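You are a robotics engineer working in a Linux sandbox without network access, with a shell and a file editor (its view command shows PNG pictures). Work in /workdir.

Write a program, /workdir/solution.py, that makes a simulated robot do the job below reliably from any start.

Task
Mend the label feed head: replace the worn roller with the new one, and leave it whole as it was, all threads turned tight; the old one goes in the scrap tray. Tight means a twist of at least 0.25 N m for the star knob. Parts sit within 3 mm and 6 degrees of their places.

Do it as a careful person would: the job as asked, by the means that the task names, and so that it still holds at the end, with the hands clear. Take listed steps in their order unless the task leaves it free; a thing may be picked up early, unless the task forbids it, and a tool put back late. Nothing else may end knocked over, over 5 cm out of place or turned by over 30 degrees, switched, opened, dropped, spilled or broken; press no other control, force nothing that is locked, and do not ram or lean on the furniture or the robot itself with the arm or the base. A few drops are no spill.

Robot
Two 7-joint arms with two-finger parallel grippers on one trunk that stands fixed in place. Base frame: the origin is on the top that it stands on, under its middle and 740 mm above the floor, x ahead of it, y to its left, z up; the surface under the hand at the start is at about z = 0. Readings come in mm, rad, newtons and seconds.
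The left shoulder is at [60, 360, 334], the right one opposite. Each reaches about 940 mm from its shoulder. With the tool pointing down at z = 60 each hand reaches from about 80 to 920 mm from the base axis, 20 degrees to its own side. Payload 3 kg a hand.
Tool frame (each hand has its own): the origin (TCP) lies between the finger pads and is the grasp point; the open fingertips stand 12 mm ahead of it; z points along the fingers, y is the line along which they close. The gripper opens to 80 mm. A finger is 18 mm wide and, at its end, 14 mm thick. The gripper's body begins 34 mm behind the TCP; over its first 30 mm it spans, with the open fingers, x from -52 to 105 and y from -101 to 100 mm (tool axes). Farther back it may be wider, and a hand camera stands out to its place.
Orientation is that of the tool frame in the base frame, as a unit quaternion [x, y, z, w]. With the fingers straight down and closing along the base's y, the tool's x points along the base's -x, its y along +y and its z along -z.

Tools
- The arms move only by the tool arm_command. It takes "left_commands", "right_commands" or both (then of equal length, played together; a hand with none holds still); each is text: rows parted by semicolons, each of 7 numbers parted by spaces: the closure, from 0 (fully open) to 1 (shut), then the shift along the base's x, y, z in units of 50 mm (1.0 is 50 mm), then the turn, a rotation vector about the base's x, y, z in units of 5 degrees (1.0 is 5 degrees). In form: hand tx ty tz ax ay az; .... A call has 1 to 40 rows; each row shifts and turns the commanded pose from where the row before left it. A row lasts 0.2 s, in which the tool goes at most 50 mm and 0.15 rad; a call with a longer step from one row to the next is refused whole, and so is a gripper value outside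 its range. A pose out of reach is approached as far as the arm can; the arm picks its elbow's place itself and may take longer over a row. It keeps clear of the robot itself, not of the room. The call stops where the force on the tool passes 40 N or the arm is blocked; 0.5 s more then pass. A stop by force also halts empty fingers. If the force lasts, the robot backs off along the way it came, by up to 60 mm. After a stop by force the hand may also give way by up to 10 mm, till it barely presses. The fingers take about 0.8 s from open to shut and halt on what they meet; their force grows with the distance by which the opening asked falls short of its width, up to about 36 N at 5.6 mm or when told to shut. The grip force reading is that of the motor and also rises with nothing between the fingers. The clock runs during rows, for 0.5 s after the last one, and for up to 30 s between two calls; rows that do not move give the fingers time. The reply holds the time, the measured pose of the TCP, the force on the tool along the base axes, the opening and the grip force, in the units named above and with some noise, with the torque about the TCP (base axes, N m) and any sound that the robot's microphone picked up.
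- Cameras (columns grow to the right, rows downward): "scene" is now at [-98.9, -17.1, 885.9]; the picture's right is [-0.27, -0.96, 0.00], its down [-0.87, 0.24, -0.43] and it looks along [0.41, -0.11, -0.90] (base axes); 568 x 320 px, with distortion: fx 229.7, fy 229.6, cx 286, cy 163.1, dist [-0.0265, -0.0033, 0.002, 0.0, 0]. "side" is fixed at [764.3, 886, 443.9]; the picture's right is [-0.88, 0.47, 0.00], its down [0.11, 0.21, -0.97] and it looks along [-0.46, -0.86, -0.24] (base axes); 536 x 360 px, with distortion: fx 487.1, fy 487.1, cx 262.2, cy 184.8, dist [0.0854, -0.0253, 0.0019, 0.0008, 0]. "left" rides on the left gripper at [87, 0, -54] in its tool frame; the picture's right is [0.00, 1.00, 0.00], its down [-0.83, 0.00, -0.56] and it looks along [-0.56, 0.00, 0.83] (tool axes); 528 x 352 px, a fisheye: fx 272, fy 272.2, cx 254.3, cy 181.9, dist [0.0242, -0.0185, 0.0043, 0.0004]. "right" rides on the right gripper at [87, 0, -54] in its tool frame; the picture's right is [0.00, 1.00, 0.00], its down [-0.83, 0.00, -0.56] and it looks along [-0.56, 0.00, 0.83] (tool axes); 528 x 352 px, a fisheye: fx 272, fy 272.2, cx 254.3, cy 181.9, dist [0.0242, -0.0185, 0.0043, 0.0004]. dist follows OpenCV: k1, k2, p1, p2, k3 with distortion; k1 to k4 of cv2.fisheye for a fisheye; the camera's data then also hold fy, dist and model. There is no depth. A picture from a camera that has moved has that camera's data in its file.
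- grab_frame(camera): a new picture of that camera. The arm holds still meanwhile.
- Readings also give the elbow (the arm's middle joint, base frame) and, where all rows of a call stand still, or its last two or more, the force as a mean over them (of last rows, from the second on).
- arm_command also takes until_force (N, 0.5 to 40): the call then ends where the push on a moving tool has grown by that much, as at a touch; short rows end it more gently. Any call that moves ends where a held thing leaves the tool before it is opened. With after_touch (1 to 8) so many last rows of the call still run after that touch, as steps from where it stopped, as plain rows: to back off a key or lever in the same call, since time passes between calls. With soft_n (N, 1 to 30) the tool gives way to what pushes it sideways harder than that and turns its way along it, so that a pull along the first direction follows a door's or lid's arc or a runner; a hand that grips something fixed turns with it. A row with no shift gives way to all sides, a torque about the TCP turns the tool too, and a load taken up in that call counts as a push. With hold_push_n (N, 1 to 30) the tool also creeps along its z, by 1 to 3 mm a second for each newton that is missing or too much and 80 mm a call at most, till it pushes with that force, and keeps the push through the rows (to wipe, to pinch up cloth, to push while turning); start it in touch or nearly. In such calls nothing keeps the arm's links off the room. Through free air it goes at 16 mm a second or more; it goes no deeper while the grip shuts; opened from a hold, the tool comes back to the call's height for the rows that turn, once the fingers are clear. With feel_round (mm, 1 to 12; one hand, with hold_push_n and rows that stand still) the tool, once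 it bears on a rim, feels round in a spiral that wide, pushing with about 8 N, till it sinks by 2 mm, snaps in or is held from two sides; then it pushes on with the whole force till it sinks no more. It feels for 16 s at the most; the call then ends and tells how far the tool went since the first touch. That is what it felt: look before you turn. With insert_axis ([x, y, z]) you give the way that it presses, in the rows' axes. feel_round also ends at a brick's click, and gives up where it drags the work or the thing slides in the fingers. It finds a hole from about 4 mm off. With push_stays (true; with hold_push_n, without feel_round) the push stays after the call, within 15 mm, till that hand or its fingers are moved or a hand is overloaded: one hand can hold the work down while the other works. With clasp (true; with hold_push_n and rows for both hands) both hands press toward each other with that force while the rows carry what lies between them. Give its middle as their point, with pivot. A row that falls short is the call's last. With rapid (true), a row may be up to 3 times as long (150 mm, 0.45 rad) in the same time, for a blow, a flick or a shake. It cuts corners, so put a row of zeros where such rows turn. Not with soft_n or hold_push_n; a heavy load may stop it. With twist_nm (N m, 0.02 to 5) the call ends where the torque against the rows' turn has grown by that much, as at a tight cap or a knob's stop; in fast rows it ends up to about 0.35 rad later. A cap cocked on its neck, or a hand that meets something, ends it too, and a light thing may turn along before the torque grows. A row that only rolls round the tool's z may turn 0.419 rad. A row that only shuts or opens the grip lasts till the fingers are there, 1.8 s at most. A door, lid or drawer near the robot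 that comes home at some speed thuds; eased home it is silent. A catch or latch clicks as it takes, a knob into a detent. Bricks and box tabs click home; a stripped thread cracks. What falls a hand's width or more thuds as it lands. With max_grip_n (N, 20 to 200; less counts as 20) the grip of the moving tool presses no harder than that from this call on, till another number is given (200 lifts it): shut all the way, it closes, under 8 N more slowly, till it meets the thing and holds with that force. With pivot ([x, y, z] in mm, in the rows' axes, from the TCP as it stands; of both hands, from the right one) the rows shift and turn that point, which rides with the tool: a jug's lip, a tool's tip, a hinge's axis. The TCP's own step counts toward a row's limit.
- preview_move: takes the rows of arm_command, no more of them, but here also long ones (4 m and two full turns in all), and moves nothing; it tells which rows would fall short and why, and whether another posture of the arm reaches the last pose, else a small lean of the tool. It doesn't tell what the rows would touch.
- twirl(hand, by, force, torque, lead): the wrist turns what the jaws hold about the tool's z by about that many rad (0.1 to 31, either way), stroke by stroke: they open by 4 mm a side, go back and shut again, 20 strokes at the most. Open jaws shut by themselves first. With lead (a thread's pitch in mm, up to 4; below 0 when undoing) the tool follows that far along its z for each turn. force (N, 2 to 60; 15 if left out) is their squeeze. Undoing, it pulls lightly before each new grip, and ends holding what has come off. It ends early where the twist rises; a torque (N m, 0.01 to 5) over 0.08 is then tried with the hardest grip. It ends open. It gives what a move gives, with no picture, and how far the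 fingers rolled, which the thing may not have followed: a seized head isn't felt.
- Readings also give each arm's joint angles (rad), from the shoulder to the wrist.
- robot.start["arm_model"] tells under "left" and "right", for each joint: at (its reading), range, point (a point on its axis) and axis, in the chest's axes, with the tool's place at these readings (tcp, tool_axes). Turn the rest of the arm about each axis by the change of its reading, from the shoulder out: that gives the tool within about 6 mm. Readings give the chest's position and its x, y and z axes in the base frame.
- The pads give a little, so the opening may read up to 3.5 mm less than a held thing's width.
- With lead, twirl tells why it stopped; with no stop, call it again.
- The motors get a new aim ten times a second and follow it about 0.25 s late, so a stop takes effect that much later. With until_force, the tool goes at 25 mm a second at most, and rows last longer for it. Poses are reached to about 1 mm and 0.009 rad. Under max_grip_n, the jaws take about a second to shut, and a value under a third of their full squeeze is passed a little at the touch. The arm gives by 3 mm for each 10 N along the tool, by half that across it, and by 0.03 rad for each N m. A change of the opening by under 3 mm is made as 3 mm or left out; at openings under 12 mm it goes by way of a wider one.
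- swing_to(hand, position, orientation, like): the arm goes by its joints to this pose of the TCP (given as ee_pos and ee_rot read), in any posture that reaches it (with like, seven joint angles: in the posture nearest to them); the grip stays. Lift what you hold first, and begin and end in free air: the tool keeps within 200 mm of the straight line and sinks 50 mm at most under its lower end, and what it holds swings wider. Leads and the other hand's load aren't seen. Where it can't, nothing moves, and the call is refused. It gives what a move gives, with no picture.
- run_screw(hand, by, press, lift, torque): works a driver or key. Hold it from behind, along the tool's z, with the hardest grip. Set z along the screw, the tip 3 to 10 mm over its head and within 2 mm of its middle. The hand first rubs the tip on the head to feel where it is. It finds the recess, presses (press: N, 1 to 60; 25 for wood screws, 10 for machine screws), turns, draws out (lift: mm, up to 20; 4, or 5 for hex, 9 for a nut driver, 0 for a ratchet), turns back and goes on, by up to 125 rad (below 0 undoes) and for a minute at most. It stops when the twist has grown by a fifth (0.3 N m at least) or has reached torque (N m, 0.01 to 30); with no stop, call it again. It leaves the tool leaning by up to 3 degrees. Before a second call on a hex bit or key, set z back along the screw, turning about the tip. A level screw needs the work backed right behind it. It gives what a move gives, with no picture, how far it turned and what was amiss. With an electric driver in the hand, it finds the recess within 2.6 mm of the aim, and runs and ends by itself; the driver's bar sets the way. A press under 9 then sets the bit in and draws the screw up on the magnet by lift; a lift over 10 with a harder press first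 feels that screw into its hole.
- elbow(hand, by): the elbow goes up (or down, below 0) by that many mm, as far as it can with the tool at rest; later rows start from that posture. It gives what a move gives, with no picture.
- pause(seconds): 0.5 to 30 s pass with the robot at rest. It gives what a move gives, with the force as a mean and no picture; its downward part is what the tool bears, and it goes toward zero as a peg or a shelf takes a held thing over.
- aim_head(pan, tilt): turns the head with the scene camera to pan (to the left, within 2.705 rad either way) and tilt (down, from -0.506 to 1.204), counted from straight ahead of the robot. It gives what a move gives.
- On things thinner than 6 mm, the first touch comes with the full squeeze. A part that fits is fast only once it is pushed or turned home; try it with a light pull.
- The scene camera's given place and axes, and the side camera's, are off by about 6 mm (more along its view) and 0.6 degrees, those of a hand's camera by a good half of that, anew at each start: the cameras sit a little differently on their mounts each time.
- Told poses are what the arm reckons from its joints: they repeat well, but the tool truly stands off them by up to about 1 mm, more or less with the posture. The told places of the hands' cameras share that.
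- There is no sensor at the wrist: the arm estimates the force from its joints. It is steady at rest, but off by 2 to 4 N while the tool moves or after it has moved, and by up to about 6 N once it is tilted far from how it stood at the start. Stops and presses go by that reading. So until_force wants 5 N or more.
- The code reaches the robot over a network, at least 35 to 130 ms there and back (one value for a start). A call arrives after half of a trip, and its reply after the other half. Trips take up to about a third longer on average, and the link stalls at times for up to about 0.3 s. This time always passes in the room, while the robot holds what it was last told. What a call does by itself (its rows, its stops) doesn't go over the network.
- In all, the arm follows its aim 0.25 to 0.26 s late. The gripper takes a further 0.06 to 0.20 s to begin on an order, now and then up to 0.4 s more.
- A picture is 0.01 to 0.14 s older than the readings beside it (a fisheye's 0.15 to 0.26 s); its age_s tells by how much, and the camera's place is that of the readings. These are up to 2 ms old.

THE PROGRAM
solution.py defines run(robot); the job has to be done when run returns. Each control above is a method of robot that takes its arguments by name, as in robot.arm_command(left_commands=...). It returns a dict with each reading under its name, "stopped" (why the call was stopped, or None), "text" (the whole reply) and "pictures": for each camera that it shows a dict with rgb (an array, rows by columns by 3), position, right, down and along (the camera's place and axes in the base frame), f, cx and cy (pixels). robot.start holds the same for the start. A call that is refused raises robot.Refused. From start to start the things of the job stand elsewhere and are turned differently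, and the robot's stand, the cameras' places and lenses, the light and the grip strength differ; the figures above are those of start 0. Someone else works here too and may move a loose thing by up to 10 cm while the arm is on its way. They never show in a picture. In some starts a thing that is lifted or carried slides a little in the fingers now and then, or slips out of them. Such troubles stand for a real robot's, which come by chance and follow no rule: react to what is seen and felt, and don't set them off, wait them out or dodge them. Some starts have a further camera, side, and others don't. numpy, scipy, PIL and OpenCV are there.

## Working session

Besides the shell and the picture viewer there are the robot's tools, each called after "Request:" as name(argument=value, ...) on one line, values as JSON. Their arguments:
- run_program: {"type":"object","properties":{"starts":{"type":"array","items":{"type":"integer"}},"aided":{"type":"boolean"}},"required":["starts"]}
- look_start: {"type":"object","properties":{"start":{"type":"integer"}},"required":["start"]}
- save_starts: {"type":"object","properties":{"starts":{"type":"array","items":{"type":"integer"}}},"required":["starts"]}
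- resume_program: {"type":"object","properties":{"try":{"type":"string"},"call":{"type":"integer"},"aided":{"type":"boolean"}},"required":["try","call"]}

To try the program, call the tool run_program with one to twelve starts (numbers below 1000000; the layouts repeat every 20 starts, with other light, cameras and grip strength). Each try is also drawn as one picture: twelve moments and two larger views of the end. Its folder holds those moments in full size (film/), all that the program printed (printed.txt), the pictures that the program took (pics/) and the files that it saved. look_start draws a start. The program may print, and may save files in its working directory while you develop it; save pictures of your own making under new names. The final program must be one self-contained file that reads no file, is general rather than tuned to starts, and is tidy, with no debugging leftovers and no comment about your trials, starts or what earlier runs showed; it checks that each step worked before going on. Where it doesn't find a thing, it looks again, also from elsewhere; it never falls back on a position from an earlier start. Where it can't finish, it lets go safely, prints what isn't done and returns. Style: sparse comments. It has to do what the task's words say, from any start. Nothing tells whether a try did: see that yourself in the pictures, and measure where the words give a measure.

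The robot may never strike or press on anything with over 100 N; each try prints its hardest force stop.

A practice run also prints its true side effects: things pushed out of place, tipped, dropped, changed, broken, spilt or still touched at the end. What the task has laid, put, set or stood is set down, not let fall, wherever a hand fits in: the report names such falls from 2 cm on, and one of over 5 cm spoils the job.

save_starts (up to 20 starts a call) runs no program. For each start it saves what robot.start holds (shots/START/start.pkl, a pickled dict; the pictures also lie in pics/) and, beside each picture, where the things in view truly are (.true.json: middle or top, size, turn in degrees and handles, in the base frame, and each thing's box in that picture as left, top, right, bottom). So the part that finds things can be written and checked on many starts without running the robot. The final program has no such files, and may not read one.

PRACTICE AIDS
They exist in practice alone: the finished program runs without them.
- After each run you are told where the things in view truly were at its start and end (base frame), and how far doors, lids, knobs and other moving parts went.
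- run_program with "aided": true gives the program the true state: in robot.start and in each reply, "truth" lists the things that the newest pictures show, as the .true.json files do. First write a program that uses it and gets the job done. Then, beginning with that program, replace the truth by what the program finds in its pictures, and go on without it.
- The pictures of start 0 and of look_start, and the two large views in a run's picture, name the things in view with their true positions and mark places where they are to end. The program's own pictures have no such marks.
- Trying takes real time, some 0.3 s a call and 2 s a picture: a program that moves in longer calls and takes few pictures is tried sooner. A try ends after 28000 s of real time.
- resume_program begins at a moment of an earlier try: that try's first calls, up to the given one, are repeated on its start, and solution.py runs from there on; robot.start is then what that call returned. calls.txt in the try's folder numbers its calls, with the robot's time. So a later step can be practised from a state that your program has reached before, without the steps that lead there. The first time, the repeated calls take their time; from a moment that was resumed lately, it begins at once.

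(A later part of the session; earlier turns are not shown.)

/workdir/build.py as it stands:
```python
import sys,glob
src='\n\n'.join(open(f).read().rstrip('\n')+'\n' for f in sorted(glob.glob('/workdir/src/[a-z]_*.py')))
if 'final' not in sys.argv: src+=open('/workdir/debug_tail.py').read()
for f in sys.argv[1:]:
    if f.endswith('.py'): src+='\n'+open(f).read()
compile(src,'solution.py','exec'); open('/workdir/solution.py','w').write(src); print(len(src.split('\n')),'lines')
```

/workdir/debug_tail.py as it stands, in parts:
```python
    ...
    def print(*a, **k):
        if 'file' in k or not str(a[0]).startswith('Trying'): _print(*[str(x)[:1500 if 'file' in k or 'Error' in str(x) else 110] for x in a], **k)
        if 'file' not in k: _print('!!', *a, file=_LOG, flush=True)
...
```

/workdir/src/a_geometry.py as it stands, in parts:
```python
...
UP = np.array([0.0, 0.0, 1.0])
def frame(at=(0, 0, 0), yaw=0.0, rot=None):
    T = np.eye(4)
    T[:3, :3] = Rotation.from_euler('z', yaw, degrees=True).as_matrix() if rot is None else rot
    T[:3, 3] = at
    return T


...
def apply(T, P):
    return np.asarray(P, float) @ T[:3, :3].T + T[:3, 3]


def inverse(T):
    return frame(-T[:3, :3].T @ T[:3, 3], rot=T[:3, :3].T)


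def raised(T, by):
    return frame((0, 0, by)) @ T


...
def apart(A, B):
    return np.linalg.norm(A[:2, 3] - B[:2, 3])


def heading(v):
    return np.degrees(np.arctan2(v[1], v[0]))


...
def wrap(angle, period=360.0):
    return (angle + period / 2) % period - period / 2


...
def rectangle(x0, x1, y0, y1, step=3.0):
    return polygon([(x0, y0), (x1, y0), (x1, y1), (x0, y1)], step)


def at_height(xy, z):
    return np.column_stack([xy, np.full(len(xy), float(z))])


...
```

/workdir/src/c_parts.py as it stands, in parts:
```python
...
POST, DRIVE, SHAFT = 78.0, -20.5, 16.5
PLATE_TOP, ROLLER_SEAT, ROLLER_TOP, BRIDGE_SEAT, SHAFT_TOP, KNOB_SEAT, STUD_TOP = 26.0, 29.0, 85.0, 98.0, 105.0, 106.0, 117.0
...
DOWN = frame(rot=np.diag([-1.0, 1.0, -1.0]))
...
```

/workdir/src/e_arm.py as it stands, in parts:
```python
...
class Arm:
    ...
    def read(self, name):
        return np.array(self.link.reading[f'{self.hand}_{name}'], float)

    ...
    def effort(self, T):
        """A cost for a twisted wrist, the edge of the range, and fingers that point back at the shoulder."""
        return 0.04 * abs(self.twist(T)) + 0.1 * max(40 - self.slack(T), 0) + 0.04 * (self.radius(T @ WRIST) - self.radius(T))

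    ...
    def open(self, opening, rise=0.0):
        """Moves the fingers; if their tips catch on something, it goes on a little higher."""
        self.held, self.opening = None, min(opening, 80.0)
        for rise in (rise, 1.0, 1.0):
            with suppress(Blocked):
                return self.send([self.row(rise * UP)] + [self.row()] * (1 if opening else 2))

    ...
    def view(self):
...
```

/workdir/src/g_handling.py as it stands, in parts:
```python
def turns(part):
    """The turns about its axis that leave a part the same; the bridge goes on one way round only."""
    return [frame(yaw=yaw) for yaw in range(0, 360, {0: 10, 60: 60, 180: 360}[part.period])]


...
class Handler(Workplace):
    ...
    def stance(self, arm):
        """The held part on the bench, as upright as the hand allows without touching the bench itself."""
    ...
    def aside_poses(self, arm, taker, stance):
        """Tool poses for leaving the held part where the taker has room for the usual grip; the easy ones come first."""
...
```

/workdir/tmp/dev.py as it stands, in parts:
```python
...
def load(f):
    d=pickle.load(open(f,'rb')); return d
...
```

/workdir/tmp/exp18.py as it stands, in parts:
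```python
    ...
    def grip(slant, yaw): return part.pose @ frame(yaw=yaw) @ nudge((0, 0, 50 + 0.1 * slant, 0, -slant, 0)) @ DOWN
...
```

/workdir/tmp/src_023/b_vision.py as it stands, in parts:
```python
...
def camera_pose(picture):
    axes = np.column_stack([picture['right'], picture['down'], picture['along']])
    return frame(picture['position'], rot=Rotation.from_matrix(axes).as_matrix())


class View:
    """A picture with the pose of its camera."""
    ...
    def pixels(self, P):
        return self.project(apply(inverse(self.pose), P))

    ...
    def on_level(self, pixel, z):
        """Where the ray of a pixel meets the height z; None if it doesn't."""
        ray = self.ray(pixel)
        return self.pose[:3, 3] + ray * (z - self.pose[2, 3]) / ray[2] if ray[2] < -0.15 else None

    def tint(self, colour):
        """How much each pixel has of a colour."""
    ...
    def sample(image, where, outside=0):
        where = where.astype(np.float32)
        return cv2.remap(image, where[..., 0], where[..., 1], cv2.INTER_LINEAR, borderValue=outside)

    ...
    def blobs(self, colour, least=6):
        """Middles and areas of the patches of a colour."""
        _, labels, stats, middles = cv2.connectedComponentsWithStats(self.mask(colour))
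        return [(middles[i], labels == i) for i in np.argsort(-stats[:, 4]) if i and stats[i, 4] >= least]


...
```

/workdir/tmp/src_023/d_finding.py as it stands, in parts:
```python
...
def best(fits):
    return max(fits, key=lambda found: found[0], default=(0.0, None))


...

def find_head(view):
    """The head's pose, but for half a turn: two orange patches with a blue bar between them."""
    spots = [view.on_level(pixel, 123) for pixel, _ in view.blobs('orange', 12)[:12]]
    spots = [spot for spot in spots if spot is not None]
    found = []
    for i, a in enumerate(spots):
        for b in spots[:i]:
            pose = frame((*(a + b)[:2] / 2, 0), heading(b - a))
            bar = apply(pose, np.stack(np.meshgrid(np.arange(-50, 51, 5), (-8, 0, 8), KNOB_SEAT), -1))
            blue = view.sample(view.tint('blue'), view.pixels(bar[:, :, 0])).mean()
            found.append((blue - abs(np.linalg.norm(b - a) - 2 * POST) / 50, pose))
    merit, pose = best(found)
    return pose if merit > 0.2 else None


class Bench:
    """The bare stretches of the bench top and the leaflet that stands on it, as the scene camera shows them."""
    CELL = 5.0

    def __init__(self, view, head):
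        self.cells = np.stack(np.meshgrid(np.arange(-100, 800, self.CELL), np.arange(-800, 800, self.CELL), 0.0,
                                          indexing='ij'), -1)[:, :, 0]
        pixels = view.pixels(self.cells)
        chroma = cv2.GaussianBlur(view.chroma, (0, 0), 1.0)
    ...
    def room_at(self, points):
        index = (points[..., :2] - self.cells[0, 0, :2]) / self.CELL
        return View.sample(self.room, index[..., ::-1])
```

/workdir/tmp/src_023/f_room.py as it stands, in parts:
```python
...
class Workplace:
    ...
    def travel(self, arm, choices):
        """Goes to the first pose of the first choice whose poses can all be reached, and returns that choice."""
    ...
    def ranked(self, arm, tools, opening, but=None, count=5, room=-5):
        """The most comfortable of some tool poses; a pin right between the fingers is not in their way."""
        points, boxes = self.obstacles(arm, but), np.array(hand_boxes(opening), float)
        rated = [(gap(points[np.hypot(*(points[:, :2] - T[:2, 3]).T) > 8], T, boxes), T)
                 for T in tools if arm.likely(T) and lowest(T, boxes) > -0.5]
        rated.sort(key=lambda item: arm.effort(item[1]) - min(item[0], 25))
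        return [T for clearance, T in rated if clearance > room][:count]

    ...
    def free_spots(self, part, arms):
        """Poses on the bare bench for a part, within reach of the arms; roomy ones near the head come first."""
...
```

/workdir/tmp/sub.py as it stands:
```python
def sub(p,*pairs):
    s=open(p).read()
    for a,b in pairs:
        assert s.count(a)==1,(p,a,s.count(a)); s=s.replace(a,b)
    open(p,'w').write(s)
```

```bash
cd /workdir && diff tmp/src_023/g_handling.py src/g_handling.py; cat tmp/m7.py; cat tmp/mock.py; cat tmp/sub.py; ls runs | tail -30; nproc
```

```text
183,184c183,184
<             if apart(part.pose, before) < 6 and abs(turned) < 8:
<                 tool = frame(part.pose[:3, 3], turned) @ frame(-before[:3, 3]) @ tool
---
>             tool = frame(part.pose[:3, 3], turned) @ frame(-before[:3, 3]) @ tool
>             if apart(part.pose, before) < 12 and abs(turned) < 8 and self.ranked(arm, [tool], arm.opening, part, room=0):
212c212
<         arm.lift(-7, 6)
---
>         arm.lift(-6.5, 6)
251c251,263
<     def lay_aside(self, arm, part, arms):
---
>     def aside_poses(self, arm, taker, stance):
>         """Tool poses for leaving the held part where the taker has room for the usual grip; the easy ones come first."""
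>         part, tools = arm.held, []
>         usual = part.facing @ frame(part.grip * UP) @ DOWN
>         for spot in self.free_spots(part, (arm, taker))[:400]:
>             if len(tools) < 12 and all(apart(spot, tool @ arm.hold) > 30 for tool in tools):
>                 poses = [spot @ T for T in turns(part)]
>                 if self.ranked(taker, [pose @ usual for pose in poses], part.width + 26, part, room=12):
>                     tools += self.ranked(arm, [pose @ stance @ inverse(arm.hold) for pose in poses], part.width + 26, count=1, room=15)
>         return sorted(tools, key=lambda T: arm.effort(T) > 6 or self.bench.room_at(apply(T, [[-130 * UP]])).item() < 25)
> 
>     def lay_aside(self, arm, taker):
>         part = arm.held
254,259c266
<         choices = []
<         for spot in self.free_spots(part, arms)[:400]:
<             if len(choices) < 12 and all(apart(spot, tool @ arm.hold) > 30 for _, tool in choices):
<                 tools = [spot @ T @ stance @ inverse(arm.hold) for T in turns(part)]
<                 choices += [[raised(T, 30), T] for T in self.ranked(arm, tools, part.width + 26, count=1, room=15)]
<         _, tool = self.travel(arm, sorted(choices, key=lambda choice: arm.effort(choice[1]) > 6))
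---
>         _, tool = self.travel(arm, [[raised(T, 30), T] for T in self.aside_poses(arm, taker, stance)])
exec(open('/workdir/tmp/mock.py').read())
import re,time
from multiprocessing import Pool
cases=[]
for log in sorted(glob.glob('runs/02[34]_*/log.txt')):
    L=[l for l in open(log) if not l.startswith('      t=')]
    for i,l in enumerate(L):
        m=re.match(r'  > lay_aside (\w+) (.*?) +t=',l)
        if m:
            n=int(re.search(r'v(\d+)',L[i+1])[1]); t=next((x for x in L[i:i+60] if x.startswith('    travel')),'')
            nxt=next((x for x in L[i:] if x.startswith('  > pick')),'')
            cases.append((log.split('/')[1],n,m[1],m[2],t,nxt))
def one(c):
    run,n,h,name,t,nxt=c
    job,d=rebuild(run,n); arm=job.arms[h=='right']; part=next(p for p in job.parts if p.name==name)
    arm.held,arm.hold,arm.opening=part,d['hold'],0
    taker=job.other(arm) if name in nxt and h not in nxt else arm
    t0=time.time(); tools=job.aside_poses(arm,taker,job.stance(arm))
    old=np.array(re.search(r'\[(.*?)\]',t)[1].split(),float) if t else np.zeros(3)
    if len(tools)<8 or np.linalg.norm(tools[0][:2,3]-old[:2])>8: return f'{run[9:]} v{n} {name} {h[0]}{taker.hand[0]} n={len(tools)} new {tools[0][:2,3].round() if tools else None} old {old[:2].round()} {time.time()-t0:.1f}s'
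with Pool(4) as p: R=p.map(one,cases)
print(len(R)); print('\n'.join(r for r in R if r))
exec(open('/workdir/tmp/dev.py').read())
np.set_printoptions(precision=1,suppress=True,linewidth=200)
class Mock:
    class Refused(Exception): pass
    def __init__(s,start): s.start=start
    def preview_move(s,**k): return {'text':'ok'}
def rebuild(run,n):
    st=int(run.split('start')[1])%20
    robot=Mock(load(f'/workdir/shots/{st}/start.pkl')); job=Repair(robot)
    d=load(f'/workdir/runs/{run}/v{n:03d}.pkl'); job.link.reading=d['read']; job.head=d['head']
    for p in job.parts: p.pose=d['poses'][p.name]
    for k in (1,2,3):
        s=load(f'/workdir/runs/{run}/v00{k}.pkl'); scene=View(s['pic'],camera_pose(s['pic'])); rough=find_head(scene)
        if rough is not None: break
        print('no head in',run,k)
    scene.pose=frame(job.head[:3,3]-rough[:3,3])@scene.pose; job.bench=Bench(scene,job.head); job.scene=scene
    job.arm=min(job.arms,key=lambda arm:abs(arm.radius(job.head)-530))
    for part,x,z,top in ((job.knobs[0],-POST,KNOB_SEAT,STUD_TOP),(job.knobs[1],POST,KNOB_SEAT,STUD_TOP),(job.bridge,0,BRIDGE_SEAT,STUD_TOP),(job.collar,SHAFT,ROLLER_TOP,SHAFT_TOP),(job.worn,SHAFT,ROLLER_SEAT,SHAFT_TOP),(job.new,SHAFT,ROLLER_SEAT,SHAFT_TOP)):
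        part.seat,part.pin_top=job.head@frame((x,0,z)),top
    job.bridge.facing=frame(yaw=0 if abs(job.arm.twist(job.head@DOWN))<90 else 180)
    return job,d
def sub(p,*pairs):
    s=open(p).read()
    for a,b in pairs:
        assert s.count(a)==1,(p,a,s.count(a)); s=s.replace(a,b)
    open(p,'w').write(s)
022_start149
022_start151
022_start154
022_start155
022_start156
022_start158
023_start160
023_start161
023_start162
023_start163
023_start164
023_start167
023_start168
023_start171
023_start172
023_start175
023_start176
023_start179
024_start181
024_start182
024_start183
024_start185
024_start187
024_start189
024_start190
024_start192
024_start193
024_start196
024_start197
024_start198
2
```

```bash
cd /workdir && cat > tmp/e1.py <<'EOF'
exec(open('tmp/sub.py').read())
s=open('src/g_handling.py').read()
a=s.index('    def aside_poses'); b=s.index('    def lay_aside')
s=s[:a]+'''    def aside_poses(self, arm, taker, stance):
        """Tool poses for leaving the held part; first the easy ones that leave the taker room for the usual grip."""
        part, tried, hard = arm.held, [], []
        opening, usual = part.width + 26, part.facing @ frame(part.grip * UP) @ DOWN
        for spot in self.free_spots(part, (arm, taker))[:400]:
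            if len(tried) > 12 or any(apart(spot, other) < 30 for other in tried):
                continue
            poses = [spot @ T for T in turns(part)]
            for tool in self.ranked(arm, [T @ stance @ inverse(arm.hold) for T in poses], opening, count=1, room=15):
                tried.append(spot)
                easy = arm.effort(tool) < 6 and self.bench.room_at(apply(tool, [[-130 * UP]])).item() > 25
                if easy and self.ranked(taker, [T @ usual for T in poses], opening, part, room=12):
                    yield tool
                else:
                    hard.append(tool)
        yield from hard

'''+s[b:]
s=s.replace("self.travel(arm, [[raised(T, 30), T] for T in self.aside_poses(arm, taker, stance)])","self.travel(arm, ([raised(T, 30), T] for T in self.aside_poses(arm, taker, stance)))")
open('src/g_handling.py','w').write(s)
sub('tmp/m7.py',("tools=job.aside_poses(arm,taker,job.stance(arm))","g=job.aside_poses(arm,taker,job.stance(arm)); tools=[t_ for t_ in [next(g,None)] if t_ is not None]"),("if len(tools)<8 or np","if not tools or time.time()-t0>5 or np"),("Pool(4)","Pool(2)"))
EOF
python tmp/e1.py && python build.py && cat tmp/dev.py && time python tmp/m7.py
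```

```text
1613 lines
import sys,glob,pickle,json
src=''.join(open(f).read()+'\n\n' for f in sorted(glob.glob('/workdir/src/[a-z]_*.py')))
exec(compile(src,'all','exec'))
def load(f):
    d=pickle.load(open(f,'rb')); return d
def toolpose(d):
    h=d['hand']; return frame(d['read'][h+'_ee_pos'],rot=Rotation.from_quat(d['read'][h+'_ee_rot']).as_matrix())
def draw(view,items,scale=3,gain=1.2,flip=True,box=None):
    im=cv2.resize(view.rgb[...,::-1],None,fx=scale,fy=scale,interpolation=cv2.INTER_CUBIC)
    im=np.clip(im*gain,0,255).astype(np.uint8)
    for c in cv2.findContours(cv2.resize(view.hidden,None,fx=scale,fy=scale,interpolation=0),cv2.RETR_LIST,cv2.CHAIN_APPROX_NONE)[0]:
        cv2.polylines(im,[c],True,(255,0,255),1)
    for shape,T in items:
        P,at,across,w=view.edges(shape,T,2)
        uv=view.project(apply(T,P))
        for u,a,ww,ac in zip(uv,at,w,across):
            good=ww>0.2 and abs((u-a)@ac)<1
            cv2.circle(im,tuple(np.round(((u+.5)*scale-.5)*16).astype(int)),20,(0,255,0) if good else (0,0,255),-1,cv2.LINE_AA,4)
    if flip: im=im[::-1,::-1]
    return np.ascontiguousarray(im)
def sheet(ims,cols,out='/workdir/tmp/a.png'):
    h=max(i.shape[0] for i in ims);w=max(i.shape[1] for i in ims)
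    ims=[cv2.copyMakeBorder(i,0,h-i.shape[0],0,w-i.shape[1],0) for i in ims]
    while len(ims)%cols: ims.append(np.zeros_like(ims[0]))
    cv2.imwrite(out,np.vstack([np.hstack(ims[k:k+cols]) for k in range(0,len(ims),cols)]))
no head in 024_start187 1
no head in 024_start187 1
no head in 024_start187 1
no head in 024_start187 1
no head in 024_start187 1
no head in 024_start187 1
no head in 024_start187 1
no head in 024_start187 1
no head in 024_start187 1
no head in 024_start187 1
no head in 024_start187 1
no head in 024_start187 1
156
162 v17 collar ll n=1 new [ 380. -100.] old [379. -80.] 2.5s
176 v7 first star knob ll n=1 new [300.  80.] old [ 460. -200.] 0.4s
176 v21 bridge ll n=1 new [400. 300.] old [379. 198.] 0.2s
181 v44 new roller ll n=1 new [600.  62.] old [459. -18.] 0.8s
182 v25 worn roller lr n=1 new [ 400. -220.] old [ 380. -240.] 2.1s
183 v63 first star knob ll n=1 new [304. 120.] old [ 422. -157.] 0.9s
183 v71 first star knob ll n=1 new [440. 275.] old [480. 155.] 1.3s
185 v14 bridge ll n=1 new [380. 239.] old [339.   1.] 0.2s
185 v44 new roller ll n=1 new [537. 143.] old [420. -56.] 1.2s
187 v20 bridge rr n=1 new [ 444. -492.] old [160. -84.] 0.3s
187 v25 collar rr n=1 new [160.  60.] old [180. -60.] 1.2s
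187 v27 collar rr n=1 new [160.  60.] old [ 500. -400.] 1.2s
187 v36 new roller rr n=1 new [182. -61.] old [438. 180.] 1.1s
187 v52 bridge rr n=1 new [ 427. -502.] old [ 160. -105.] 0.3s
187 v57 bridge rr n=1 new [ 423. -504.] old [ 160. -108.] 0.2s
187 v62 bridge rr n=1 new [ 424. -504.] old [ 160. -108.] 0.2s
187 v67 bridge rr n=1 new [ 423. -504.] old [ 160. -109.] 0.3s
193 v7 first star knob rr n=1 new [400. 220.] old [280. 184.] 0.3s
193 v41 collar rr n=1 new [ 507. -403.] old [ 507. -403.] 48.8s
193 v44 collar rr n=1 new [ 507. -403.] old [ 507. -403.] 55.9s
193 v46 collar rr n=1 new [ 507. -403.] old [ 507. -403.] 44.9s
196 v7 first star knob ll n=1 new [ 440. -180.] old [301.  80.] 0.4s
196 v11 second star knob ll n=1 new [ 440. -180.] old [ 460. -220.] 0.4s
196 v20 worn roller lr n=1 new [440. -40.] old [ 352. -121.] 0.7s
196 v64 second star knob rl n=1 new [301.  78.] old [ 456. -160.] 0.5s
197 v13 first star knob rr n=1 new [378. 161.] old [384. 144.] 2.6s
197 v19 first star knob rr n=1 new [ 539. -240.] old [ 499. -200.] 4.7s
197 v40 bridge rr n=1 new [ 326. -402.] old [ 440. -305.] 0.4s
197 v52 new roller rr n=1 new [437. 237.] old [417. 197.] 1.5s
197 v68 bridge rr n=1 new [ 327. -402.] old [ 440. -305.] 0.3s
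197 v94 second star knob rr n=1 new [ 540. -240.] old [ 500. -200.] 4.4s
198 v14 bridge rr n=1 new [ 460. -300.] old [281.  47.] 0.2s
198 v34 new roller rl n=1 new [437. -79.] old [342.  22.] 1.9s
198 v43 new roller lr n=1 new [455. 243.] old [122. -45.] 27.0s
198 v71 second star knob rr n=1 new [ 460. -223.] old [450.  75.] 4.3s
198 v78 second star knob rr n=1 new [ 539. -279.] old [ 472. -235.] 6.0s
real	3m47.909s
user	5m20.406s
sys	0m10.464s
```

```bash
cd /workdir && ls shots | wc -l && ls shots/0 shots/0/pics && cat > tmp/h1.py <<'EOF'
exec(open('/workdir/tmp/dev.py').read())
np.set_printoptions(precision=2,suppress=True,linewidth=200)
import os
items=[]
for f in sorted(glob.glob('runs/*/v001.pkl')):
    try: d=load(f)
    except Exception: continue
    if d.get('hand')!='scene' or not d.get('truth'): continue
    kn=[t['centre'] for t in d['truth'] if 'star knob' in t['name'] and 'centre' in t]
    if len(kn)==2: items.append((f.split('/')[1],d['pic'],np.array(kn)))
seen=set(); out=[]
for name,pic,kn in items:
    st=name.split('start')[1]
    if st in seen: continue
    seen.add(st); out.append((name,pic,kn))
pickle.dump(out,open('tmp/scenes.pkl','wb'))
print(len(out))
rows=[]
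for name,pic,kn in out:
    v=View(pic,camera_pose(pic))
    sizes=[]
    for k in kn:
        px=v.pixels(k+[0,0,8]); b=[(np.linalg.norm(p-px),m.sum()) for p,m in v.blobs('orange',1)]
        b=[x for x in b if x[0]<9]; sizes.append(max([x[1] for x in b],default=0))
    px=v.pixels(kn.mean(0)-[0,0,11]); b=[m.sum() for p,m in v.blobs('blue',1) if np.linalg.norm(p-px)<15]
    h=find_head(v)
    rows.append((min(sizes),name,sizes,max(b,default=0),None if h is None else np.linalg.norm(h[:2,3]-kn.mean(0)[:2]).round(1),len(v.blobs('orange',3)),len(v.blobs('blue',30))))
for r in sorted(rows)[:12]: print(r)
print('min blue',sorted(r[3] for r in rows)[:8]); print('max err',sorted(r[4] or 0 for r in rows)[-5:])
EOF
python tmp/h1.py
```

```text
20
shots/0:
pics
start.pkl

shots/0/pics:
000_left.json
000_left.png
000_left.true.json
000_right.json
000_right.png
000_right.true.json
000_scene.json
000_scene.png
000_scene.true.json
000_side.json
000_side.png
000_side.true.json
105
(np.int64(4), '024_start187', [np.int64(4), np.int64(53)], np.int64(267), None, 3, 3)
(np.int64(37), '018_start89', [np.int64(37), np.int64(68)], np.int64(271), np.float64(11.9), 4, 2)
(np.int64(38), '020_start127', [np.int64(38), np.int64(58)], np.int64(209), np.float64(8.1), 5, 2)
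(np.int64(40), '020_start130', [np.int64(40), np.int64(56)], np.int64(205), np.float64(9.7), 6, 3)
(np.int64(42), '013_start38', [np.int64(42), np.int64(71)], np.int64(206), np.float64(11.6), 6, 2)
(np.int64(42), '020_start137', [np.int64(42), np.int64(57)], np.int64(308), np.float64(10.3), 4, 2)
(np.int64(42), '022_start155', [np.int64(42), np.int64(52)], np.int64(234), np.float64(10.4), 3, 2)
(np.int64(43), '020_start120', [np.int64(43), np.int64(68)], np.int64(191), np.float64(8.7), 4, 3)
(np.int64(43), '020_start124', [np.int64(43), np.int64(54)], np.int64(216), np.float64(8.1), 4, 3)
(np.int64(44), '013_start30', [np.int64(44), np.int64(50)], np.int64(213), np.float64(2.4), 5, 4)
(np.int64(44), '024_start196', [np.int64(44), np.int64(57)], np.int64(241), np.float64(17.5), 3, 2)
(np.int64(45), '017_start78', [np.int64(45), np.int64(80)], np.int64(257), np.float64(15.4), 5, 2)
min blue [np.int64(171), np.int64(171), np.int64(180), np.int64(183), np.int64(189), np.int64(190), np.int64(191), np.int64(198)]
max err [np.float64(18.7), np.float64(19.1), np.float64(19.6), np.float64(21.6), np.float64(21.8)]
```

```bash
cd /workdir && cat > tmp/e2.py <<'EOF'
s=open('src/d_finding.py').read()
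a=s.index('def find_head'); b=s.index('class Bench')
s=s[:a]+'''def find_head(view):
    """The head's pose, but for half a turn: a blue bar with two orange patches, of which glare may hide one."""
    def spots(colour, least, z):
        found = [view.on_level(pixel, z) for pixel, _ in view.blobs(colour, least)[:12]]
        return [spot[:2] for spot in found if spot is not None]

    def rated(a, b, doubt):
        pose = frame((*(a + b) / 2, 0), heading(b - a))
        bar = apply(pose, at_height(rectangle(-50, 50, -6, 6), KNOB_SEAT))
        blue = view.sample(view.tint('blue'), view.pixels(bar[None])).mean()
        return blue - abs(np.linalg.norm(b - a) - 2 * POST) / 50 - doubt, pose

    knobs, bars = spots('orange', 12, 123), spots('blue', 60, KNOB_SEAT)
    merit, pose = best([rated(a, b, 0) for a, b in combinations(knobs, 2)])
    if merit < 0.2:
        merit, pose = best([rated(a, 2 * middle - a, -0.2) for a, middle in product(knobs, bars)])
    return pose if merit > 0.2 else None


'''+s[b:]
open('src/d_finding.py','w').write(s)
EOF
cp src/d_finding.py tmp/d_old.py; python tmp/e2.py; cat > tmp/h2.py <<'EOF'
exec(open('/workdir/tmp/dev.py').read())
np.set_printoptions(precision=2,suppress=True,linewidth=200)
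out=load('tmp/scenes.pkl'); R=[]
for name,pic,kn in out:
    r=[]
    for hide in (None,0,1,2):
        p=dict(pic); v=View(p,camera_pose(p))
        if hide is not None:
            t=v.tint('orange')
            for i in ([hide] if hide<2 else [0,1]):
                px=v.pixels(kn[i]+[0,0,8]); cv2.circle(t,tuple(np.round(px).astype(int).tolist()),11,0,-1)
        h=find_head(v)
        r+=[np.nan,np.nan] if h is None else [np.linalg.norm(h[:2,3]-kn.mean(0)[:2]), abs(wrap(heading(h[:3,0])-heading(kn[1]-kn[0]),180))]
    R.append(r)
R=np.array(R); print(np.isnan(R).sum(0)); print(np.nanmax(R,0)); print(np.nanmedian(R,0))
EOF
python tmp/h2.py 2>&1 | grep -v Warn
```

```text
  R=np.array(R); print(np.isnan(R).sum(0)); print(np.nanmax(R,0)); print(np.nanmedian(R,0))
[  0   0   0   0   1   1 105 105]
[21.8   2.81 23.07  5.74 23.07  4.13   nan   nan]
[8.78 0.37 9.78 2.77 9.64 2.43  nan  nan]
```

```bash
cd /workdir && cat > tmp/e3.py <<'EOF'
exec(open('tmp/sub.py').read())
sub('src/d_finding.py',("def rated(a, b, doubt):","def rated(a, b):"),(" / 50 - doubt, pose"," / 50, pose"),
("""    merit, pose = best([rated(a, b, 0) for a, b in combinations(knobs, 2)])
    if merit < 0.2:
        merit, pose = best([rated(a, 2 * middle - a, -0.2) for a, middle in product(knobs, bars)])
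    return pose if merit > 0.2 else None
""","""    mirrored = [(a, 2 * middle - a) for a, middle in product(knobs, bars)]
    for pairs, least in ((combinations(knobs, 2), 0.2), (mirrored, 0.0)):
        merit, pose = best(rated(a, b) for a, b in pairs)
        if merit > least:
            return pose
    return None
"""))
EOF
python tmp/e3.py; python tmp/h2.py 2>&1 | tail -3; python build.py
```

```text
[  0   0   0   0   1   1 105 105]
[21.8   2.81 23.07  5.74 23.07  4.13   nan   nan]
[8.78 0.37 9.78 2.77 9.64 2.43  nan  nan]
1619 lines
```

Request:
run_program(starts=[200,205,206,207,209,210,213,214,215,216,217,218], aided=true)

```text
start 200: the program ran to its end; ended at 788 s after 403 calls; force stops 0; side effects: none; picture: runs/025_start200/film.png
truly, at the start (base frame, mm): drive roller middle [255.0, -80.0, 63.0], turned -90.0 degrees; new roller middle [256.0, 91.0, 28.0], turned 152.0 degrees; blue bridge middle [255.0, -100.0, 102.0], turned -90.0 degrees; star knob middle [255.0, -22.0, 117.0], turned -90.0 degrees; star knob middle [255.0, -178.0, 117.0], turned -90.0 degrees; worn roller middle [255.0, -117.0, 57.0], turned -90.0 degrees; scrap tray top [300.0, -370.0, 4.0], turned -90.0 degrees; leaflet middle [558.0, -56.0, 133.0], turned -99.0 degrees; scrap tray middle [300.0, -370.0, 19.0], turned -90.0 degrees; narrow label roll middle [620.0, -670.0, 25.0], turned -90.0 degrees
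truly, at the end (base frame, mm): drive roller middle [255.0, -80.0, 63.0], turned -90.0 degrees; new roller middle [255.0, -116.0, 57.0], turned 142.0 degrees; brass collar middle [255.0, -116.0, 91.0], turned -89.0 degrees; blue bridge middle [255.0, -100.0, 102.0], turned -90.0 degrees; star knob middle [255.0, -22.0, 117.0], turned 119.0 degrees; star knob middle [255.0, -178.0, 117.0], turned 115.0 degrees; worn roller middle [298.0, -347.0, 32.0], turned -98.0 degrees; scrap tray top [300.0, -370.0, 4.0], turned -90.0 degrees
The feed head is mended.
robot time 787.8 real 1031 pictures 41

start 205: the program ran to its end; ended at 916 s after 493 calls; force stops 0; side effects: none; picture: runs/025_start205/film.png
truly, at the start (base frame, mm): drive roller middle [305.0, -180.0, 63.0], turned -90.0 degrees; new roller middle [177.0, 28.0, 28.0], turned -85.0 degrees; blue bridge middle [305.0, -200.0, 102.0], turned -90.0 degrees; star knob middle [305.0, -122.0, 117.0], turned -90.0 degrees; star knob middle [305.0, -278.0, 117.0], turned -90.0 degrees; worn roller middle [305.0, -217.0, 57.0], turned -90.0 degrees; scrap tray top [350.0, -470.0, 4.0], turned -90.0 degrees; scrap tray middle [350.0, -470.0, 19.0], turned -90.0 degrees; leaflet middle [641.0, -165.0, 133.0], turned -91.0 degrees; parts rest middle [420.0, 70.0, 8.0], turned -90.0 degrees
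truly, at the end (base frame, mm): drive roller middle [305.0, -180.0, 63.0], turned -90.0 degrees; new roller middle [305.0, -217.0, 57.0], turned -65.0 degrees; brass collar middle [305.0, -216.0, 91.0], turned -87.0 degrees; blue bridge middle [305.0, -200.0, 102.0], turned -90.0 degrees; star knob middle [305.0, -122.0, 117.0], turned -126.0 degrees; star knob middle [305.0, -278.0, 117.0], turned 113.0 degrees; worn roller middle [350.0, -491.0, 32.0], turned -9.0 degrees; scrap tray top [350.0, -470.0, 4.0], turned -90.0 degrees
The feed head is mended.
robot time 915.8 real 1160 pictures 60

start 206: the program ran to its end; ended at 874 s after 457 calls; force stops 0; side effects: none; picture: runs/025_start206/film.png
truly, at the start (base frame, mm): drive roller middle [305.0, -180.0, 63.0], turned -90.0 degrees; new roller middle [315.0, 17.0, 28.0], turned -69.0 degrees; blue bridge middle [305.0, -200.0, 102.0], turned -90.0 degrees; star knob middle [305.0, -122.0, 117.0], turned -90.0 degrees; star knob middle [305.0, -278.0, 117.0], turned -90.0 degrees; worn roller middle [305.0, -217.0, 57.0], turned -90.0 degrees; scrap tray top [350.0, -470.0, 4.0], turned -90.0 degrees; scrap tray middle [350.0, -470.0, 19.0], turned -90.0 degrees; leaflet middle [597.0, -274.0, 133.0], turned -76.0 degrees; parts rest middle [420.0, 70.0, 8.0], turned -90.0 degrees
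truly, at the end (base frame, mm): drive roller middle [305.0, -180.0, 63.0], turned -90.0 degrees; new roller middle [305.0, -216.0, 57.0], turned -79.0 degrees; blue bridge middle [305.0, -200.0, 102.0], turned -90.0 degrees; star knob middle [305.0, -122.0, 117.0], turned 171.0 degrees; star knob middle [305.0, -278.0, 117.0], turned 118.0 degrees; worn roller middle [342.0, -489.0, 32.0], turned 3.0 degrees; scrap tray top [350.0, -470.0, 4.0], turned -90.0 degrees
The feed head is mended.
robot time 873.5 real 1142 pictures 54

start 207: the program ran to its end; ended at 387 s after 201 calls; force stops 0; side effects: none; picture: runs/025_start207/film.png
truly, at the start (base frame, mm): drive roller middle [305.0, 70.0, 63.0], turned -90.0 degrees; new roller middle [213.0, 274.0, 28.0], turned 16.0 degrees; blue bridge middle [305.0, 50.0, 102.0], turned -90.0 degrees; star knob middle [305.0, 128.0, 117.0], turned -90.0 degrees; star knob middle [305.0, -28.0, 117.0], turned -90.0 degrees; worn roller middle [305.0, 33.0, 57.0], turned -90.0 degrees; scrap tray top [350.0, -220.0, 4.0], turned -90.0 degrees; leaflet middle [552.0, -77.0, 133.0], turned -92.0 degrees; parts rest middle [420.0, 320.0, 8.0], turned -90.0 degrees; scrap tray middle [350.0, -220.0, 19.0], turned -90.0 degrees; narrow label roll middle [670.0, -520.0, 25.0], turned -90.0 degrees
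truly, at the end (base frame, mm): drive roller middle [305.0, 70.0, 63.0], turned -90.0 degrees; new roller middle [213.0, 274.0, 28.0], turned 16.0 degrees; brass collar middle [305.0, 33.0, 91.0], turned -90.0 degrees; blue bridge middle [276.0, -99.0, 25.0], turned -93.0 degrees; star knob middle [321.0, 260.0, 12.0], turned 90.0 degrees; star knob middle [180.0, -40.0, 12.0], turned -150.0 degrees; worn roller middle [305.0, 33.0, 57.0], turned -90.0 degrees; scrap tray top [350.0, -221.0, 4.0], turned -90.0 degrees
Stopped, as it went wrong too often. Not done: take off the bridge; take off the collar; put the worn roller i
robot time 386.9 real 502 pictures 20

start 209: the program ran to its end; ended at 785 s after 416 calls; force stops 0; side effects: none; picture: runs/025_start209/film.png
truly, at the start (base frame, mm): drive roller middle [255.0, 120.0, 63.0], turned -90.0 degrees; new roller middle [405.0, 200.0, 28.0], turned 91.0 degrees; brass collar middle [255.0, 83.0, 91.0], turned -90.0 degrees; blue bridge middle [255.0, 100.0, 102.0], turned -90.0 degrees; star knob middle [255.0, 178.0, 117.0], turned -90.0 degrees; star knob middle [255.0, 22.0, 117.0], turned -90.0 degrees; worn roller middle [255.0, 83.0, 57.0], turned -90.0 degrees; scrap tray top [300.0, -170.0, 4.0], turned -90.0 degrees; leaflet middle [561.0, 98.0, 133.0], turned -93.0 degrees; parts rest middle [370.0, 370.0, 8.0], turned -90.0 degrees; scrap tray middle [300.0, -170.0, 19.0], turned -90.0 degrees
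truly, at the end (base frame, mm): drive roller middle [255.0, 120.0, 63.0], turned -90.0 degrees; new roller middle [255.0, 83.0, 57.0], turned -159.0 degrees; brass collar middle [255.0, 84.0, 91.0], turned -93.0 degrees; blue bridge middle [255.0, 100.0, 102.0], turned -90.0 degrees; star knob middle [255.0, 178.0, 117.0], turned 176.0 degrees; star knob middle [255.0, 22.0, 117.0], turned -14.0 degrees; worn roller middle [322.0, -171.0, 32.0], turned -141.0 degrees; scrap tray top [300.0, -170.0, 4.0], turned -90.0 degrees
The feed head is mended.
robot time 784.9 real 1032 pictures 47

start 210: the program ran to its end; ended at 780 s after 416 calls; force stops 0; side effects: none; picture: runs/025_start210/film.png
truly, at the start (base frame, mm): drive roller middle [255.0, 120.0, 63.0], turned -90.0 degrees; new roller middle [112.0, 202.0, 28.0], turned 79.0 degrees; brass collar middle [255.0, 83.0, 91.0], turned -90.0 degrees; blue bridge middle [255.0, 100.0, 102.0], turned -90.0 degrees; star knob middle [255.0, 178.0, 117.0], turned -90.0 degrees; star knob middle [255.0, 22.0, 117.0], turned -90.0 degrees; worn roller middle [255.0, 83.0, 57.0], turned -90.0 degrees; scrap tray top [300.0, -170.0, 4.0], turned -90.0 degrees; leaflet middle [553.0, 219.0, 133.0], turned -85.0 degrees; parts rest middle [370.0, 370.0, 8.0], turned -90.0 degrees; narrow label roll middle [620.0, -470.0, 25.0], turned -90.0 degrees
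truly, at the end (base frame, mm): drive roller middle [255.0, 120.0, 63.0], turned -90.0 degrees; new roller middle [255.0, 83.0, 57.0], turned 69.0 degrees; brass collar middle [255.0, 84.0, 91.0], turned -93.0 degrees; blue bridge middle [255.0, 100.0, 102.0], turned -90.0 degrees; star knob middle [255.0, 178.0, 117.0], turned 107.0 degrees; star knob middle [255.0, 22.0, 117.0], turned 116.0 degrees; worn roller middle [322.0, -169.0, 32.0], turned -140.0 degrees; scrap tray top [300.0, -170.0, 4.0], turned -90.0 degrees
The feed head is mended.
robot time 780.2 real 1007 pictures 45

start 213: the program ran to its end; ended at 813 s after 411 calls; force stops 0; side effects: none; picture: runs/025_start213/film.png
truly, at the start (base frame, mm): drive roller middle [255.0, 120.0, 63.0], turned -90.0 degrees; new roller middle [150.0, 161.0, 28.0], turned -85.0 degrees; blue bridge middle [255.0, 100.0, 102.0], turned -90.0 degrees; star knob middle [255.0, 178.0, 117.0], turned -90.0 degrees; star knob middle [255.0, 22.0, 117.0], turned -90.0 degrees; worn roller middle [255.0, 83.0, 57.0], turned -90.0 degrees; scrap tray top [300.0, -170.0, 4.0], turned -90.0 degrees; leaflet middle [521.0, -31.0, 133.0], turned -100.0 degrees; parts rest middle [370.0, 370.0, 8.0], turned -90.0 degrees; scrap tray middle [300.0, -170.0, 19.0], turned -90.0 degrees
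truly, at the end (base frame, mm): drive roller middle [255.0, 120.0, 63.0], turned -90.0 degrees; new roller middle [255.0, 84.0, 57.0], turned -175.0 degrees; blue bridge middle [255.0, 100.0, 102.0], turned -90.0 degrees; star knob middle [255.0, 178.0, 117.0], turned 114.0 degrees; star knob middle [255.0, 22.0, 117.0], turned 116.0 degrees; worn roller middle [300.0, -165.0, 32.0], turned 140.0 degrees; scrap tray top [300.0, -170.0, 4.0], turned -90.0 degrees
The feed head is mended.
robot time 813.0 real 1059 pictures 41

start 214: the program ran to its end; ended at 1050 s after 543 calls; force stops 1, the hardest at 40 N; side effects: none; picture: runs/025_start214/film.png
truly, at the start (base frame, mm): drive roller middle [255.0, 120.0, 63.0], turned -90.0 degrees; new roller middle [164.0, 81.0, 28.0], turned 147.0 degrees; brass collar middle [255.0, 83.0, 91.0], turned -90.0 degrees; blue bridge middle [255.0, 100.0, 102.0], turned -90.0 degrees; star knob middle [255.0, 178.0, 117.0], turned -90.0 degrees; star knob middle [255.0, 22.0, 117.0], turned -90.0 degrees; worn roller middle [255.0, 83.0, 57.0], turned -90.0 degrees; scrap tray top [300.0, -170.0, 4.0], turned -90.0 degrees; leaflet middle [561.0, 127.0, 133.0], turned -81.0 degrees; parts rest middle [370.0, 370.0, 8.0], turned -90.0 degrees; scrap tray middle [300.0, -170.0, 19.0], turned -90.0 degrees
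truly, at the end (base frame, mm): drive roller middle [255.0, 120.0, 63.0], turned -90.0 degrees; new roller middle [255.0, 83.0, 57.0], turned -103.0 degrees; brass collar middle [255.0, 84.0, 91.0], turned -92.0 degrees; blue bridge middle [255.0, 100.0, 102.0], turned -90.0 degrees; star knob middle [255.0, 178.0, 117.0], turned 118.0 degrees; star knob middle [255.0, 22.0, 117.0], turned 113.0 degrees; worn roller middle [322.0, -176.0, 32.0], turned -141.0 degrees; scrap tray top [300.0, -170.0, 4.0], turned -90.0 degrees
The feed head is mended.
robot time 1050.5 real 1351 pictures 70

start 215: the program ran to its end; ended at 904 s after 479 calls; force stops 0; side effects: none; picture: runs/025_start215/film.png
truly, at the start (base frame, mm): drive roller middle [305.0, -230.0, 63.0], turned -90.0 degrees; new roller middle [238.0, 76.0, 28.0], turned 16.0 degrees; brass collar middle [305.0, -267.0, 91.0], turned -90.0 degrees; blue bridge middle [305.0, -250.0, 102.0], turned -90.0 degrees; star knob middle [305.0, -172.0, 117.0], turned -90.0 degrees; star knob middle [305.0, -328.0, 117.0], turned -90.0 degrees; worn roller middle [305.0, -267.0, 57.0], turned -90.0 degrees; scrap tray top [350.0, -520.0, 4.0], turned -90.0 degrees; leaflet middle [670.0, -202.0, 133.0], turned -91.0 degrees; parts rest middle [420.0, 20.0, 8.0], turned -90.0 degrees; scrap tray middle [350.0, -520.0, 19.0], turned -90.0 degrees
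truly, at the end (base frame, mm): drive roller middle [305.0, -230.0, 63.0], turned -90.0 degrees; new roller middle [305.0, -266.0, 57.0], turned 6.0 degrees; brass collar middle [305.0, -266.0, 91.0], turned -28.0 degrees; blue bridge middle [305.0, -250.0, 102.0], turned -90.0 degrees; star knob middle [305.0, -172.0, 117.0], turned 116.0 degrees; star knob middle [305.0, -328.0, 117.0], turned 116.0 degrees; worn roller middle [345.0, -543.0, 32.0], turned 70.0 degrees; scrap tray top [350.0, -520.0, 4.0], turned -90.0 degrees
The feed head is mended.
robot time 903.9 real 1181 pictures 59

start 216: the program ran to its end; ended at 834 s after 438 calls; force stops 0; side effects: none; picture: runs/025_start216/film.png
truly, at the start (base frame, mm): drive roller middle [305.0, -130.0, 63.0], turned -90.0 degrees; new roller middle [173.0, 24.0, 28.0], turned -84.0 degrees; brass collar middle [305.0, -167.0, 91.0], turned -90.0 degrees; blue bridge middle [305.0, -150.0, 102.0], turned -90.0 degrees; star knob middle [305.0, -72.0, 117.0], turned -90.0 degrees; star knob middle [305.0, -228.0, 117.0], turned -90.0 degrees; worn roller middle [305.0, -167.0, 57.0], turned -90.0 degrees; scrap tray top [350.0, -420.0, 4.0], turned -90.0 degrees; leaflet middle [620.0, -81.0, 133.0], turned -80.0 degrees; parts rest middle [420.0, 120.0, 8.0], turned -90.0 degrees; scrap tray middle [350.0, -420.0, 19.0], turned -90.0 degrees
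truly, at the end (base frame, mm): drive roller middle [305.0, -130.0, 63.0], turned -90.0 degrees; new roller middle [305.0, -166.0, 57.0], turned -24.0 degrees; brass collar middle [305.0, -167.0, 91.0], turned -86.0 degrees; blue bridge middle [305.0, -150.0, 102.0], turned -90.0 degrees; star knob middle [305.0, -72.0, 117.0], turned 119.0 degrees; star knob middle [305.0, -228.0, 117.0], turned 55.0 degrees; worn roller middle [349.0, -440.0, 32.0], turned 20.0 degrees; scrap tray top [350.0, -420.0, 4.0], turned -90.0 degrees
The feed head is mended.
robot time 833.8 real 1062 pictures 47

start 217: the program ran to its end; ended at 749 s after 391 calls; force stops 0; side effects: none; picture: runs/025_start217/film.png
truly, at the start (base frame, mm): drive roller middle [255.0, 120.0, 63.0], turned -90.0 degrees; new roller middle [164.0, 186.0, 28.0], turned -100.0 degrees; blue bridge middle [255.0, 100.0, 102.0], turned -90.0 degrees; star knob middle [255.0, 178.0, 117.0], turned -90.0 degrees; star knob middle [255.0, 22.0, 117.0], turned -90.0 degrees; worn roller middle [255.0, 83.0, 57.0], turned -90.0 degrees; scrap tray top [300.0, -170.0, 4.0], turned -90.0 degrees; leaflet middle [606.0, 112.0, 133.0], turned -90.0 degrees; parts rest middle [370.0, 370.0, 8.0], turned -90.0 degrees; scrap tray middle [300.0, -170.0, 19.0], turned -90.0 degrees
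truly, at the end (base frame, mm): drive roller middle [255.0, 120.0, 63.0], turned -90.0 degrees; new roller middle [255.0, 83.0, 57.0], turned 11.0 degrees; blue bridge middle [255.0, 100.0, 102.0], turned -90.0 degrees; star knob middle [255.0, 178.0, 117.0], turned 120.0 degrees; star knob middle [255.0, 22.0, 117.0], turned 114.0 degrees; worn roller middle [323.0, -168.0, 32.0], turned -140.0 degrees; scrap tray top [300.0, -170.0, 4.0], turned -90.0 degrees
The feed head is mended.
robot time 748.9 real 966 pictures 41

start 218: the program ran to its end; ended at 803 s after 417 calls; force stops 0; side effects: none; picture: runs/025_start218/film.png
truly, at the start (base frame, mm): drive roller middle [255.0, 120.0, 63.0], turned -90.0 degrees; new roller middle [56.0, 233.0, 28.0], turned -44.0 degrees; brass collar middle [255.0, 83.0, 91.0], turned -90.0 degrees; blue bridge middle [255.0, 100.0, 102.0], turned -90.0 degrees; star knob middle [255.0, 178.0, 117.0], turned -90.0 degrees; star knob middle [255.0, 22.0, 117.0], turned -90.0 degrees; worn roller middle [255.0, 83.0, 57.0], turned -90.0 degrees; scrap tray top [300.0, -170.0, 4.0], turned -90.0 degrees; leaflet middle [593.0, 89.0, 133.0], turned -89.0 degrees; parts rest middle [370.0, 370.0, 8.0], turned -90.0 degrees; scrap tray middle [300.0, -170.0, 19.0], turned -90.0 degrees
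truly, at the end (base frame, mm): drive roller middle [255.0, 120.0, 63.0], turned -90.0 degrees; new roller middle [255.0, 83.0, 57.0], turned 36.0 degrees; blue bridge middle [255.0, 100.0, 102.0], turned -90.0 degrees; star knob middle [255.0, 178.0, 117.0], turned 118.0 degrees; star knob middle [255.0, 22.0, 117.0], turned 55.0 degrees; worn roller middle [323.0, -174.0, 32.0], turned -140.0 degrees; scrap tray top [300.0, -170.0, 4.0], turned -90.0 degrees
The feed head is mended.
robot time 803.4 real 1064 pictures 46
```

```bash
cd /workdir && grep -v '^      t=' runs/025_start207/log.txt | cut -c1-230 | sed -n '28,110p'
```

```text
    measure_hold  v012 None hold [ 0.  -0.  -2.8] y60.0 l0.1 at [180.2 -40.5  27.2] y-149.8 l0.1 | true [180.0, -41.0, 39.0] y-150.0 l0 err [ 0.2  0.5 -0.5] q [0.7]
    sight right second star knob v013 True [180.2 -39.6   0. ] y-150.5 l0.0 | true [180.0, -40.0, 12.0] y-150.0 l0 err [ 0.2  0.4 -0.7] q [0.82, 0.82, 0.81]
  > take_off bridge t=266.1
  > pull_off bridge t=266.1
    travel right  v013 -> [305.   50.6 145. ] yaw [90.  0. -0.] twist -14
  > lay_aside right right t=278.5
    measure_hold  v014 None hold [-0.4  0.1  0.6] y179.8 l0.4 at [304.1  50.6 131.8] y-90.5 l0.2 | true [304.0, 50.0, 136.0] y-90.0 l0 err [ 0.1  0.6 -0.2] q [0.93]
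    stance right v014 [-0.   0.   0.2] y0.0 l0.4
!! Trying again: the bridge slipped out of the fingers.
  > take_off bridge t=283.6
  > search bridge t=283.6
    travel right  v014 -> [ 296.6 -111.   260. ] yaw [1.5 0.  0. ] twist -90
    travel right  v015 -> [282.9 -91.4 134. ] yaw [205.3   0.    0. ] twist 110
    travel right  v016 -> [282.9 -91.4 134. ] yaw [95.3  0.   0. ] twist 0
    travel right  v017 -> [282.9 -91.4 134. ] yaw [-14.7   0.    0. ] twist -110
    locate bridge v018 near [276.2 -90.1  16. ] -> [276.  -99.6  28.9] y-93.1 l167.6 | true [276.0, -99.0, 25.0] y-93.0 l168 err [ 0.   0.2 -0. ] q (0.58, 0.79, 15)
  > pick right bridge t=305.5
!! Trying again: the right hand can not get at the bridge.
  > withdraw  t=314.4
    travel right  v018 -> [ 464.1 -212.9  420. ] yaw [65.  0.  0.] twist 0
  > take_off bridge t=326.5
  > pick left bridge t=326.5
    travel left  v018 -> [276.  -98.8 165. ] yaw [-189.8    0.     0. ] twist -80
    travel left  v019 -> [276.  -98.8 165. ] yaw [-29.8   0.    0. ] twist 80
    calibrate q=0.78 [275.6 -99.9  28.9] y-93.3 l167.6 mount [ 1.5  1.2 -3.1] q [0.78]
!! Trying again: the left hand can not get at the bridge.
  > withdraw  t=349.8
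    travel left  v020 -> [464.1 212.9 420. ] yaw [-65.   0.   0.] twist 0
  > take_off bridge t=362.7
  > pick left bridge t=362.7
!! Trying again: the left hand can not get at the bridge.
  > withdraw  t=367.3
  > take_off bridge t=367.3
  > pick left bridge t=367.3
!! Trying again: the left hand can not get at the bridge.
  > withdraw  t=371.2
  > take_off bridge t=371.2
  > pick right bridge t=371.2
!! Trying again: the right hand can not get at the bridge.
  > withdraw  t=375.1
  > take_off bridge t=375.1
  > pick left bridge t=375.1
!! Trying again: the left hand can not get at the bridge.
  > withdraw  t=379.1
  > take_off bridge t=379.1
  > pick right bridge t=379.1
!! Trying again: the right hand can not get at the bridge.
  > withdraw  t=382.9
  > take_off bridge t=382.9
  > pick left bridge t=382.9
!! Trying again: the left hand can not get at the bridge.
!! Stopped, as it went wrong too often. Not done: take off the bridge; take off the collar; put the worn roller in the scrap tray; put on the new roller; put on the collar; put on the bridge; tighten the first star knob; tighten t
  > withdraw  t=386.9
!! robot time 386.9 real 502 pictures 20
```

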